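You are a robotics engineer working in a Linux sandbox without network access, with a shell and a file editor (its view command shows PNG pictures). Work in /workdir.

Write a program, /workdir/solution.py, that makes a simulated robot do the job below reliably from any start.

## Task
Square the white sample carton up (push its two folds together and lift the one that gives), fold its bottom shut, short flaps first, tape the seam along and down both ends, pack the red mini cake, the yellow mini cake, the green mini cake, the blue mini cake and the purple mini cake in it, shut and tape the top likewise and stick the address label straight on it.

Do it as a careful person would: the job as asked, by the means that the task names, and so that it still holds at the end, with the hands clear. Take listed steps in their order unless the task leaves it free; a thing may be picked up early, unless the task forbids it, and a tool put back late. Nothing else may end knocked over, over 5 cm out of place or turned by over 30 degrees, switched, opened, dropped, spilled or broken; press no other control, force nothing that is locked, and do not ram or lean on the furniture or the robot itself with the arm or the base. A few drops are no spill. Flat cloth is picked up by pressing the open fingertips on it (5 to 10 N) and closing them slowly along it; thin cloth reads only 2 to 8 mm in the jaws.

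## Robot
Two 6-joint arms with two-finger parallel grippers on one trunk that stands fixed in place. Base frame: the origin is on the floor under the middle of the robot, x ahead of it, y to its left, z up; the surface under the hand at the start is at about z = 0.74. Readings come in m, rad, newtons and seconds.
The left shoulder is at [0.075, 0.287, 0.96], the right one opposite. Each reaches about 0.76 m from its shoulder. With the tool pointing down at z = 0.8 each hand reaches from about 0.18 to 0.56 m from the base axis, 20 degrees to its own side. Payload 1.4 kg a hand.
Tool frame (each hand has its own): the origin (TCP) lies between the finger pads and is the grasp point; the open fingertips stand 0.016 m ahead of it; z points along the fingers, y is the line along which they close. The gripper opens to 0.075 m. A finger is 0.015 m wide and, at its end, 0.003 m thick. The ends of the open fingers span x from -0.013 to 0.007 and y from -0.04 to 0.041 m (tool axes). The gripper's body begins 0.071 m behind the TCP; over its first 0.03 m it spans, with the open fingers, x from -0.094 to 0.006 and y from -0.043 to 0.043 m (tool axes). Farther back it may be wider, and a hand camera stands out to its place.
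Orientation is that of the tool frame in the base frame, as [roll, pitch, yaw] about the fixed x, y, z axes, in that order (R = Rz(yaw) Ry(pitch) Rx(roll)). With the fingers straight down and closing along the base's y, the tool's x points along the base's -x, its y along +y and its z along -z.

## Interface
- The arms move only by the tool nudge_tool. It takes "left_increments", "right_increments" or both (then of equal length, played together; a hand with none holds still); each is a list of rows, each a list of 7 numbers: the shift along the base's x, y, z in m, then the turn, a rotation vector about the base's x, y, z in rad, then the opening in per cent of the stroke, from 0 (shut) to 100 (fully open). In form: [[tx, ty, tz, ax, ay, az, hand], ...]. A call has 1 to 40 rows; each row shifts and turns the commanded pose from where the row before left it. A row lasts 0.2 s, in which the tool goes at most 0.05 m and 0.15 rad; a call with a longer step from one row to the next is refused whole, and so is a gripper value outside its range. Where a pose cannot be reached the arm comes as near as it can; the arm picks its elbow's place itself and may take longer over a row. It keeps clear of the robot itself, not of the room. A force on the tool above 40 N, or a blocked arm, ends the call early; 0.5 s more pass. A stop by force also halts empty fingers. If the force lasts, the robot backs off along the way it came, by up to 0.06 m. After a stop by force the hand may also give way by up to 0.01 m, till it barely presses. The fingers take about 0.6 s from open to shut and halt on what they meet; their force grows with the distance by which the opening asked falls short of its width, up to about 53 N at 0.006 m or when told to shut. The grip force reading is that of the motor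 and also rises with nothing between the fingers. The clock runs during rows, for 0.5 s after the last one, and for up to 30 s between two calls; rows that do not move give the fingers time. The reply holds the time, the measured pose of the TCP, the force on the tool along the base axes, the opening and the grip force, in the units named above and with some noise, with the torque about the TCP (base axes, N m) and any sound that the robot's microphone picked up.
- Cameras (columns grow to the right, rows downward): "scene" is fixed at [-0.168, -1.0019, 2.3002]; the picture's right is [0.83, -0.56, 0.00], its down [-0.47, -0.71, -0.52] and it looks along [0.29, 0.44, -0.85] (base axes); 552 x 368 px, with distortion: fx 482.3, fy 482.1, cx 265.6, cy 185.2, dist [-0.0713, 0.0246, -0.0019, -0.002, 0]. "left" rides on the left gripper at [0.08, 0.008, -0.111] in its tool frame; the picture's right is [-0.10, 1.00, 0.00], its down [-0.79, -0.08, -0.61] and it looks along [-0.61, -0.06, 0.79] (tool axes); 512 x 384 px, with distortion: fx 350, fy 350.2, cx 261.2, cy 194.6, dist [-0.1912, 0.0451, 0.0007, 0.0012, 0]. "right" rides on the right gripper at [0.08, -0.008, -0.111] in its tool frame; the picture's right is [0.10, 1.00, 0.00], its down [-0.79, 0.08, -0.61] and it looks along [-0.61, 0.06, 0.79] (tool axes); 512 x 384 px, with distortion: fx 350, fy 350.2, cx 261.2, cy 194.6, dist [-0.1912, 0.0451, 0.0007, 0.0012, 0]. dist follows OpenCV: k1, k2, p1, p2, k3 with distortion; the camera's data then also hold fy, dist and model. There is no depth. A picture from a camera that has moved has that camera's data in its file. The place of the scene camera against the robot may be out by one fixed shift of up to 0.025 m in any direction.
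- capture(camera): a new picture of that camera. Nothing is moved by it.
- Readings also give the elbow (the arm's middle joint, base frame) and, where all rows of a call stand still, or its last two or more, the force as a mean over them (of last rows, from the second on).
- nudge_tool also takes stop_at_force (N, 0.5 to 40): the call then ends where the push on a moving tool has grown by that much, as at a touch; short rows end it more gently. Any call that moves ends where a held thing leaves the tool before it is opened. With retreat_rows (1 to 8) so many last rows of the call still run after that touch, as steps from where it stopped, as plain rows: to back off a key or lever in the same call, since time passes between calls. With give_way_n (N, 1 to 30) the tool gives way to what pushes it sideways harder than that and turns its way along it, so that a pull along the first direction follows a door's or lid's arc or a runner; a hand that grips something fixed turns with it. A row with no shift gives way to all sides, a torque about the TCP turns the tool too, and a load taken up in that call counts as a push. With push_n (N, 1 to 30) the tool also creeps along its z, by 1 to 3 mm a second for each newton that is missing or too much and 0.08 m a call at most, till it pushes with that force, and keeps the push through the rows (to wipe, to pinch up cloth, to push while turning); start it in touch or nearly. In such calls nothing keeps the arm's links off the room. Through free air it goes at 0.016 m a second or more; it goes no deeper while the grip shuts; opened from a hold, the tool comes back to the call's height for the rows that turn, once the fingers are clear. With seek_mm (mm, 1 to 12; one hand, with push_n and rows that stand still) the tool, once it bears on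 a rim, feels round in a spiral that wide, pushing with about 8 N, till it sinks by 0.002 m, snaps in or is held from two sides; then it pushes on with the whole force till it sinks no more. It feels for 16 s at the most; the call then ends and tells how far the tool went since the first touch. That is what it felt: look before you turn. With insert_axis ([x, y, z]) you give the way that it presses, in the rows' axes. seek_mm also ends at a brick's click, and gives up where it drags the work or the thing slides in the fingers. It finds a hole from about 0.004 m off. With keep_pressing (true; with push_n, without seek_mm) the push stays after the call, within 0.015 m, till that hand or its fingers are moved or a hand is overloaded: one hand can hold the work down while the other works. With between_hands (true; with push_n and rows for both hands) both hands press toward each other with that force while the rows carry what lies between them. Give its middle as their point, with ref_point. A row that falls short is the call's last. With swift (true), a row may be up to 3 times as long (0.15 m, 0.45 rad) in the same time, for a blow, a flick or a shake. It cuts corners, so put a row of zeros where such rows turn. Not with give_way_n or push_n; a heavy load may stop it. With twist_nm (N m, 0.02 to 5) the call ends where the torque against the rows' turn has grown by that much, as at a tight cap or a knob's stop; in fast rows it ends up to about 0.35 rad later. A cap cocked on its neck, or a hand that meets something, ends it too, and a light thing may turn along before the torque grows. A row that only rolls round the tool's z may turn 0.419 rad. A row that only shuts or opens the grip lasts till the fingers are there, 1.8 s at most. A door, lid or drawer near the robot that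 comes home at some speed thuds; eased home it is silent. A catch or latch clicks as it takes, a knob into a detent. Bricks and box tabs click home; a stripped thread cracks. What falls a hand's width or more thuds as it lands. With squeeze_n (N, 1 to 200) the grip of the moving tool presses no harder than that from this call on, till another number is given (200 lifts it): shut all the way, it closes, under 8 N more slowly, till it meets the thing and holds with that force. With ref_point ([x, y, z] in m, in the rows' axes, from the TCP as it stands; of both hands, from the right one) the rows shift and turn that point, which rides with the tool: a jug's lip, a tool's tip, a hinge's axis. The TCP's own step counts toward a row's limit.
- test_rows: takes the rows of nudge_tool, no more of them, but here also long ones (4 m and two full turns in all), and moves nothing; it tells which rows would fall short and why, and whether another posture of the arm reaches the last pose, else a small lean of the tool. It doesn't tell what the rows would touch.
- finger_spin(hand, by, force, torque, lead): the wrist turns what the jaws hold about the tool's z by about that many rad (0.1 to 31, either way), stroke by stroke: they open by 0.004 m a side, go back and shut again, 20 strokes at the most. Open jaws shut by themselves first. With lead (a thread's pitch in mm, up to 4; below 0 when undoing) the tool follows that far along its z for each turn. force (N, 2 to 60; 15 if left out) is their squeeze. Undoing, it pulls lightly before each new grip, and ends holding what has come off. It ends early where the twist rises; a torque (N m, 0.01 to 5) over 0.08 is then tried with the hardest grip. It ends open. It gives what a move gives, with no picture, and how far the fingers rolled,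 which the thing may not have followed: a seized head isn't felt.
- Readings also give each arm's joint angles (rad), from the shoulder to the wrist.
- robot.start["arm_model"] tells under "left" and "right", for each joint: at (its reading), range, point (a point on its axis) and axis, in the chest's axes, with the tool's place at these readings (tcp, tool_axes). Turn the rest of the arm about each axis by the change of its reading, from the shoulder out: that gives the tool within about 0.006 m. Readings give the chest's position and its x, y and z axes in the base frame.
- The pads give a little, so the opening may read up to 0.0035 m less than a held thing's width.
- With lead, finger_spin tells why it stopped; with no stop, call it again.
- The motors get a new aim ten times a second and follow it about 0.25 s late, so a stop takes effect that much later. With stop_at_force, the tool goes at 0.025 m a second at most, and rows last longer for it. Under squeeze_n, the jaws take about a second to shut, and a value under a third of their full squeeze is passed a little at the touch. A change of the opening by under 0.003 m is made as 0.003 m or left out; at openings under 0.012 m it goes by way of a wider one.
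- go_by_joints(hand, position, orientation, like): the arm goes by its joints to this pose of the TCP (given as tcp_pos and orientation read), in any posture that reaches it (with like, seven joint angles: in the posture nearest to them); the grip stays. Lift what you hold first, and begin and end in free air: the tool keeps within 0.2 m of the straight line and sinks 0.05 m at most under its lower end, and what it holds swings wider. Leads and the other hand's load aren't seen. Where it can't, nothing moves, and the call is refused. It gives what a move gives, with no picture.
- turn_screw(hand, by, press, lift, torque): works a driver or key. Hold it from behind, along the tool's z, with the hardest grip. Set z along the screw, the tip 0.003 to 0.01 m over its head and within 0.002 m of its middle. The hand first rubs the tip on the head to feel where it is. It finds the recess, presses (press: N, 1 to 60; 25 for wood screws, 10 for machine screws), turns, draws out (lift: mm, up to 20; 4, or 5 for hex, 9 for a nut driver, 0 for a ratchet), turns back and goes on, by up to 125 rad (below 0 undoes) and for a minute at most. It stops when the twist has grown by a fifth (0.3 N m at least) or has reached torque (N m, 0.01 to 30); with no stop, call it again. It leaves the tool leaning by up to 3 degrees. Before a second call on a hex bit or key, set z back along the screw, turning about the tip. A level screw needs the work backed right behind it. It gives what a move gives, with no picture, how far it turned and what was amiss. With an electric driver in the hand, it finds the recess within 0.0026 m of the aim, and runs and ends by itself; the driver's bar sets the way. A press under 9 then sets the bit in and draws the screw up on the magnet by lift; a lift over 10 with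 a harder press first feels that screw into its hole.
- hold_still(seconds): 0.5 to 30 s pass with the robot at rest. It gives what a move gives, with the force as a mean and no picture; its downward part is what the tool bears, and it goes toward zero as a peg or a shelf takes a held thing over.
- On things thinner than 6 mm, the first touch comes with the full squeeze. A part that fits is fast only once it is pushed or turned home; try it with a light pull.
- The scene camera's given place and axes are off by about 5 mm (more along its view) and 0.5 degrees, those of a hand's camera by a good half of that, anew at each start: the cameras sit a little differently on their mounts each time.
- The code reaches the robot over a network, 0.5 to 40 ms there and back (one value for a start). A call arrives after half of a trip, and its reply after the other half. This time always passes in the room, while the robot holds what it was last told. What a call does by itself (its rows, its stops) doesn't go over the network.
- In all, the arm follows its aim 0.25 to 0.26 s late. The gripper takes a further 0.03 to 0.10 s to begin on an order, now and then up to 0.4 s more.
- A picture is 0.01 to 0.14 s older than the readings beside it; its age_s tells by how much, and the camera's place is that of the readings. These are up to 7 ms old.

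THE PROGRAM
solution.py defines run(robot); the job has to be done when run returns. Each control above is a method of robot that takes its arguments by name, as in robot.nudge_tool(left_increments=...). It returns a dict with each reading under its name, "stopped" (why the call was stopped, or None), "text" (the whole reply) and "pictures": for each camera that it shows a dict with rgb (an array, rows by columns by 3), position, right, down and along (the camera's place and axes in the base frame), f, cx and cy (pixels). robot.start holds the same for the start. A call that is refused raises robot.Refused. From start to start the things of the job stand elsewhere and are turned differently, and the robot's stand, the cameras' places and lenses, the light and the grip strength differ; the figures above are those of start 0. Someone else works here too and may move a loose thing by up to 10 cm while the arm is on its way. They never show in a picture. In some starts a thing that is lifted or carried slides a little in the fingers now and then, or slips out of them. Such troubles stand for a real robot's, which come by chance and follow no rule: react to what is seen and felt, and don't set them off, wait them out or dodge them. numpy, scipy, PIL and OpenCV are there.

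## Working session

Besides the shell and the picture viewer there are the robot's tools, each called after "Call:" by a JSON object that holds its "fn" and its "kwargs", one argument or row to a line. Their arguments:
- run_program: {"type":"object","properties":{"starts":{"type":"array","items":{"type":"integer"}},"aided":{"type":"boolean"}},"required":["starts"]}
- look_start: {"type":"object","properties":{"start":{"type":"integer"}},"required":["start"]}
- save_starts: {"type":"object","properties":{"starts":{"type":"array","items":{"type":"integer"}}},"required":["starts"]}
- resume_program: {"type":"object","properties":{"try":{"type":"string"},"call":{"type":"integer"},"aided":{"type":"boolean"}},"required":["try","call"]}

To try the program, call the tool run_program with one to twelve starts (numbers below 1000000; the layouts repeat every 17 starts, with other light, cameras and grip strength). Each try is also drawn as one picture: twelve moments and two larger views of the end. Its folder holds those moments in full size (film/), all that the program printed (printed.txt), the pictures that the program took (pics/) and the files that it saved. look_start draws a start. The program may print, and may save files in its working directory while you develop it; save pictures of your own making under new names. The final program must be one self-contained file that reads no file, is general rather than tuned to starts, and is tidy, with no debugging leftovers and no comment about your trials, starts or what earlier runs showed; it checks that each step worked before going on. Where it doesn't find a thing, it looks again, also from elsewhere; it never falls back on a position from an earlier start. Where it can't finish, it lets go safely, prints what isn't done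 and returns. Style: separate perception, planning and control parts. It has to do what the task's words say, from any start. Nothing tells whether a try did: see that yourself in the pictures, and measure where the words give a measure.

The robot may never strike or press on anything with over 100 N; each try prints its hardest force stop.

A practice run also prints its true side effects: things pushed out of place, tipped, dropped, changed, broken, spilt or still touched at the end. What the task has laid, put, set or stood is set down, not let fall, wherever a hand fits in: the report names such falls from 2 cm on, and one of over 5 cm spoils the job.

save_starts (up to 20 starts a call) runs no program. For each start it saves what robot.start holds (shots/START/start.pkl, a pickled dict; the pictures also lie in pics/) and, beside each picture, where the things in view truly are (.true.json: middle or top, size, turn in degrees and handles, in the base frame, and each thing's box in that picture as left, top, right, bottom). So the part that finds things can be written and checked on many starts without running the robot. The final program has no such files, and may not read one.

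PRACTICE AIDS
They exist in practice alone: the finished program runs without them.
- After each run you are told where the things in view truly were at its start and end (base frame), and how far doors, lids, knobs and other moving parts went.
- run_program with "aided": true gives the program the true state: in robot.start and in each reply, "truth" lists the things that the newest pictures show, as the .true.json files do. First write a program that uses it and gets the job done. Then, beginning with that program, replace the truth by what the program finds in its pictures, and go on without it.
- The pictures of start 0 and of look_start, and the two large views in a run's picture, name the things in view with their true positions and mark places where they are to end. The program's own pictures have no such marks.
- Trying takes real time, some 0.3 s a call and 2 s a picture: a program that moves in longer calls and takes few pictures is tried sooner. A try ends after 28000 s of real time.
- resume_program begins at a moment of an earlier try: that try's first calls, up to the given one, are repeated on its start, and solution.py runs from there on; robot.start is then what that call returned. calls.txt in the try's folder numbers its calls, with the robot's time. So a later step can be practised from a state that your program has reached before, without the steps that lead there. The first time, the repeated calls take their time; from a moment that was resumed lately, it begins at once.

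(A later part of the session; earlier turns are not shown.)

View /workdir/tmp/p1.png

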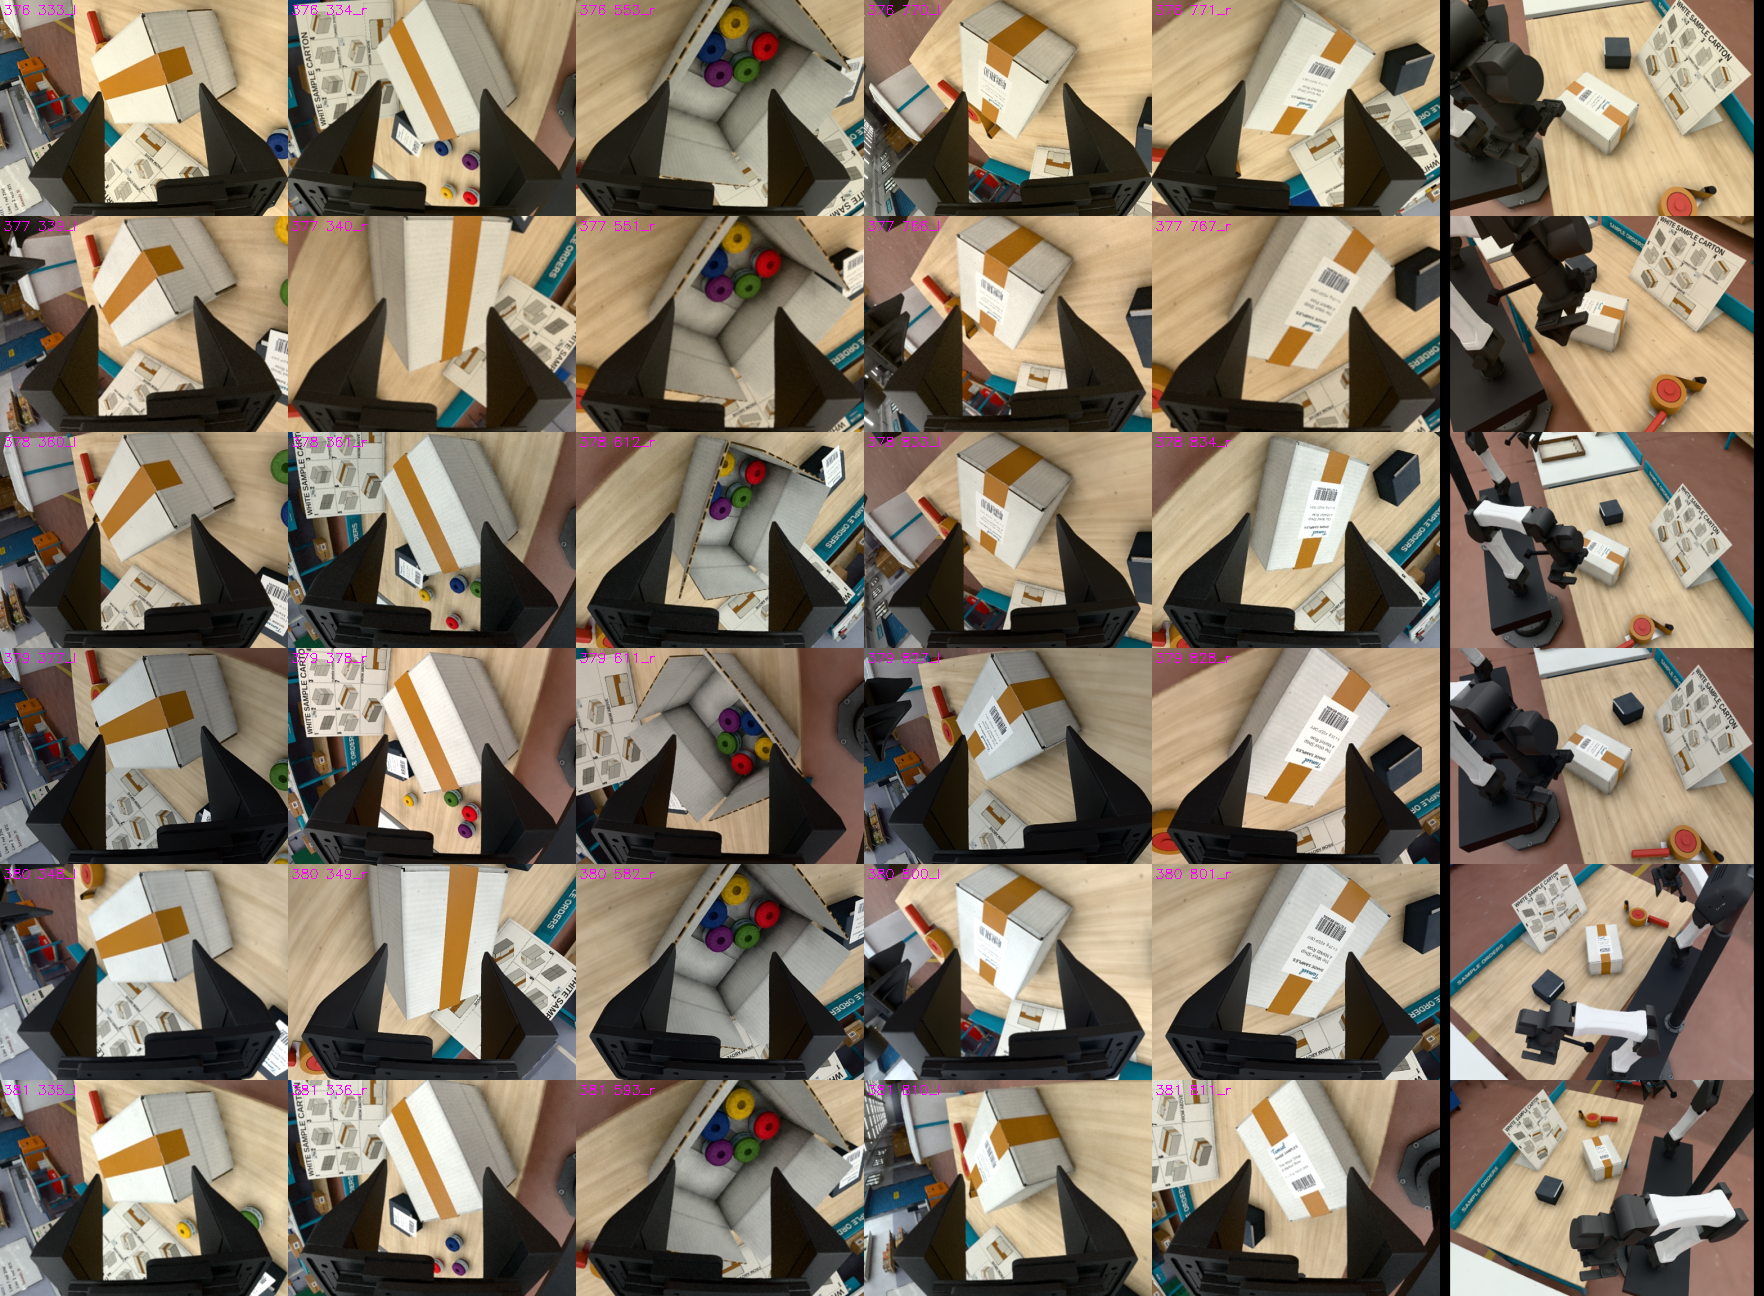

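View /workdir/tmp/p2.png

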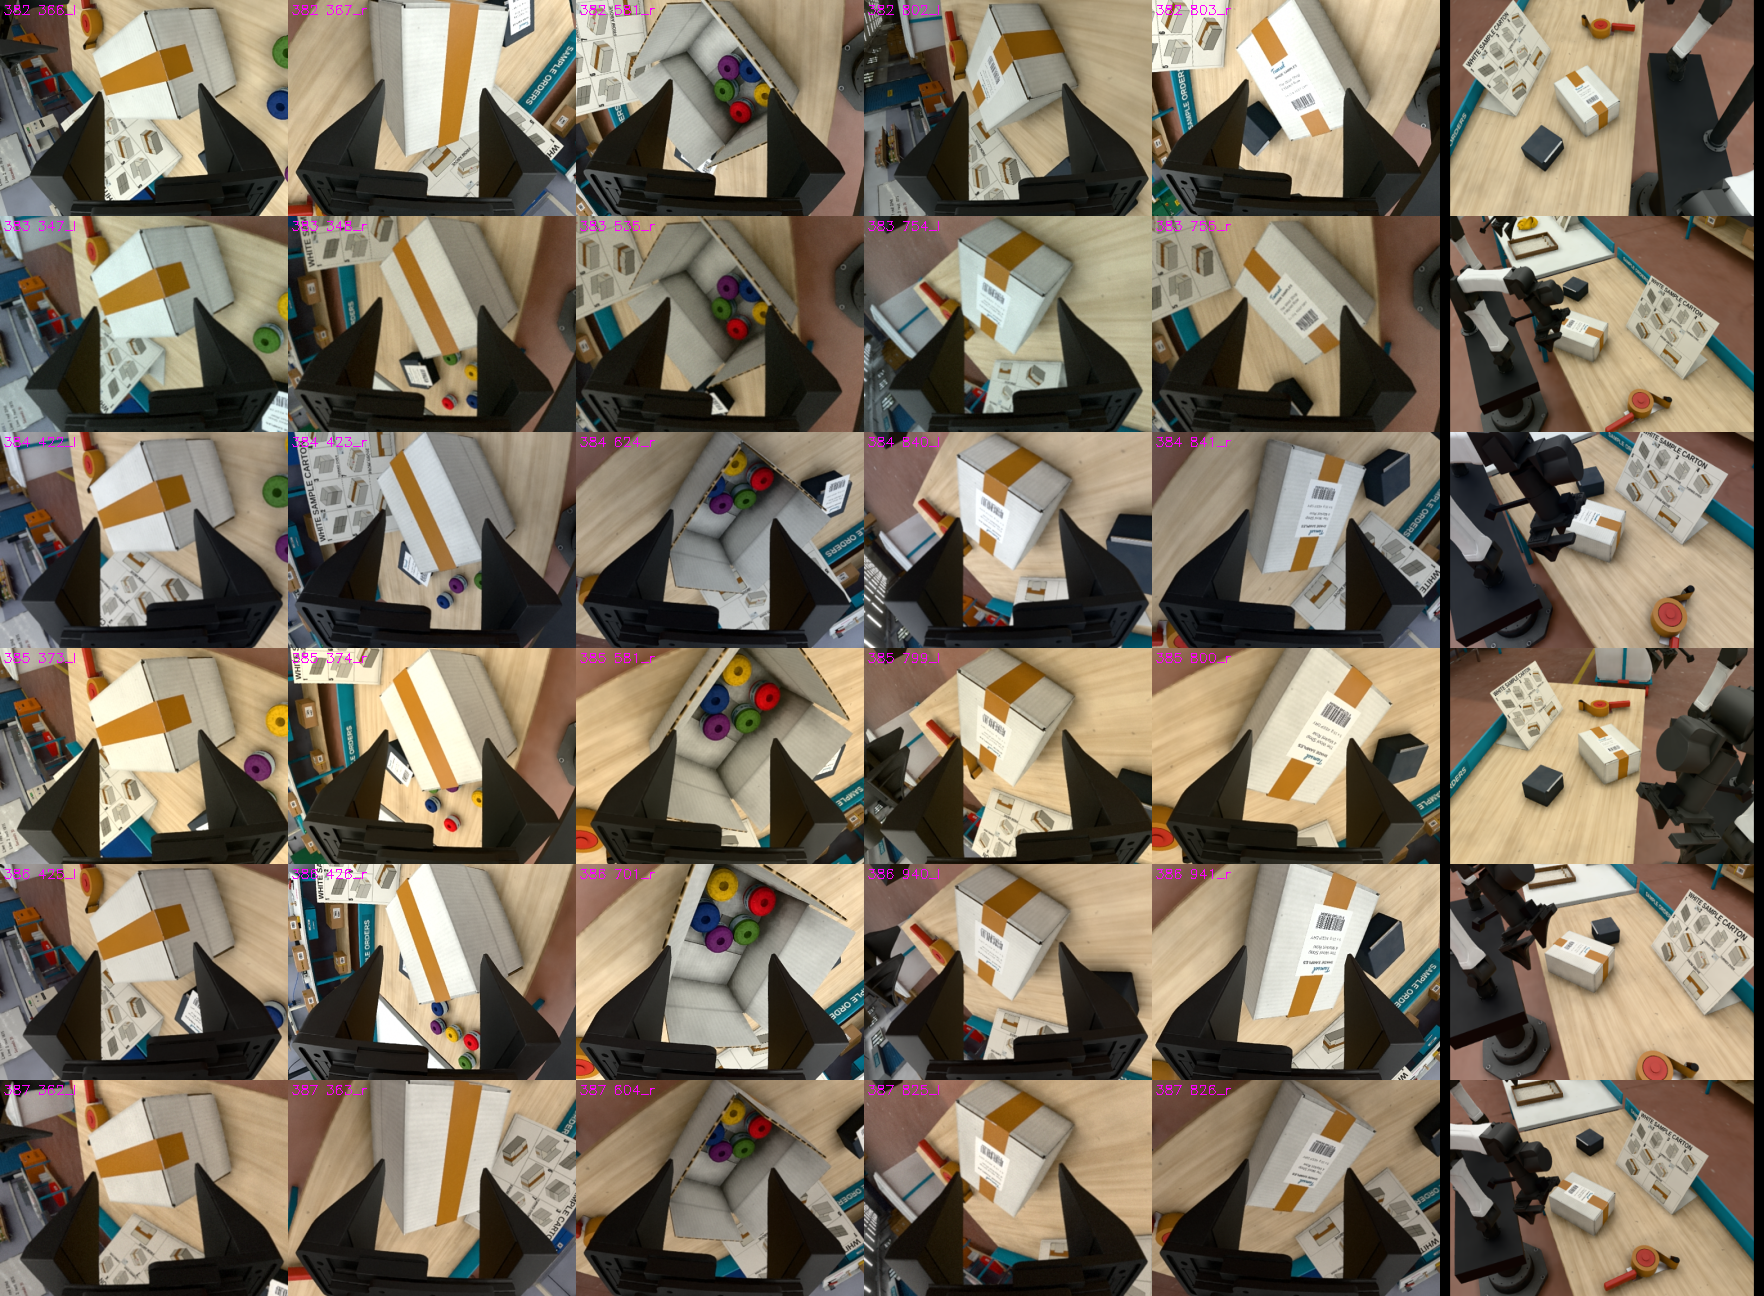

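```bash
cd /workdir; cmp solution.py tmp/final_097.py && echo same; wc -l solution.py; ls; ls -d */097_* 2>/dev/null | head -20
```

```text
same
2982 solution.py
dev
old
pics
runs
shots
solution.py
start0
tmp
runs/097_start376
runs/097_start377
runs/097_start378
runs/097_start379
runs/097_start380
runs/097_start381
runs/097_start382
runs/097_start383
runs/097_start384
runs/097_start385
runs/097_start386
runs/097_start387
```

```bash
cd /workdir; for s in 378 380 386 384; do echo == $s; cat runs/097_start$s/printed.txt; ls runs/097_start$s; wc -l runs/097_start$s/calls.txt; done; cat dev/proof.py; df -h /workdir | tail -1
```

```text
== 378
Trouble: the carton has been moved.
The carton is packed, taped and labelled.
calls.txt
film
film.png
pics
printed.txt
solution.py
803 runs/097_start378/calls.txt
== 380
Trouble: the carton has not tipped over.
The carton is packed, taped and labelled.
calls.txt
film
film.png
pics
printed.txt
solution.py
770 runs/097_start380/calls.txt
== 386
Trouble: there is no room or reach to take the tape gun.
Trouble: the carton has not tipped over.
The carton is packed, taped and labelled.
calls.txt
film
film.png
pics
printed.txt
solution.py
907 runs/097_start386/calls.txt
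== 384
Trouble: an arm was stopped on its way: out of reach, approached as far as the arm can: row 14 (row 14: the arm would meet the robot's body; short by 0.007 m and 0.07 rad).
Trouble: there is no room or reach to take the tape gun.
The carton is packed, taped and labelled.
calls.txt
film
film.png
pics
printed.txt
solution.py
808 runs/097_start384/calls.txt
"""proof.py RUN out starts...: per start: bottom taped (L,R), cakes inside, end (L,R), scene at the end"""
import sys,glob,cv2,numpy as np,os
run,out=sys.argv[1:3]; rows=[]
def five(f):
    im=cv2.imread(f).astype(np.float32); h,s,v=cv2.split(cv2.cvtColor(im/255,cv2.COLOR_BGR2HSV))
    return min((((np.abs((h-m+180)%360-180)<w)&(s>t)&(v>.15)).sum() for m,w,t in((0,14,.5),(50,9,.6),(100,30,.3),(225,18,.55),(300,28,.35))))
for s in sys.argv[3:]:
    d='/workdir/runs/%s_start%s'%(run,s); P=sorted(glob.glob(d+'/pics/*.png')); n=[int(os.path.basename(p).split('_')[0]) for p in P]
    T=[k for k in range(1,len(P)) if n[k]-n[k-1]>45]
    pairs=[k for k in range(len(P)-1) if 'left' in P[k] and n[k+1]==n[k]+1]
    packed=[k for k in pairs if T[0]<k<T[-1] and k-2 not in pairs and k-3 not in pairs and 10<n[k]-n[k-1]<17 and 5<n[k-1]-n[k-2]<13][-1]
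    fs=[P[T[0]],P[T[0]+1],max(P[packed:packed+2],key=five),P[pairs[-1]],P[pairs[-1]+1]]
    ims=[cv2.resize(cv2.imread(f),(288,216),interpolation=cv2.INTER_AREA) for f in fs]
    ims.append(cv2.resize(cv2.imread(sorted(glob.glob(d+'/film/*.png'))[-1]),(324,216),interpolation=cv2.INTER_AREA))
    for im,f in zip(ims,fs): cv2.putText(im,s+' '+os.path.basename(f)[:5],(3,14),0,.45,(255,0,255),1)
    rows.append(np.hstack(ims)); print(s,len(T),[n[k] for k in T])
cv2.imwrite(out,np.vstack(rows))
/dev/vda        252G   18G   64G  23% /
```

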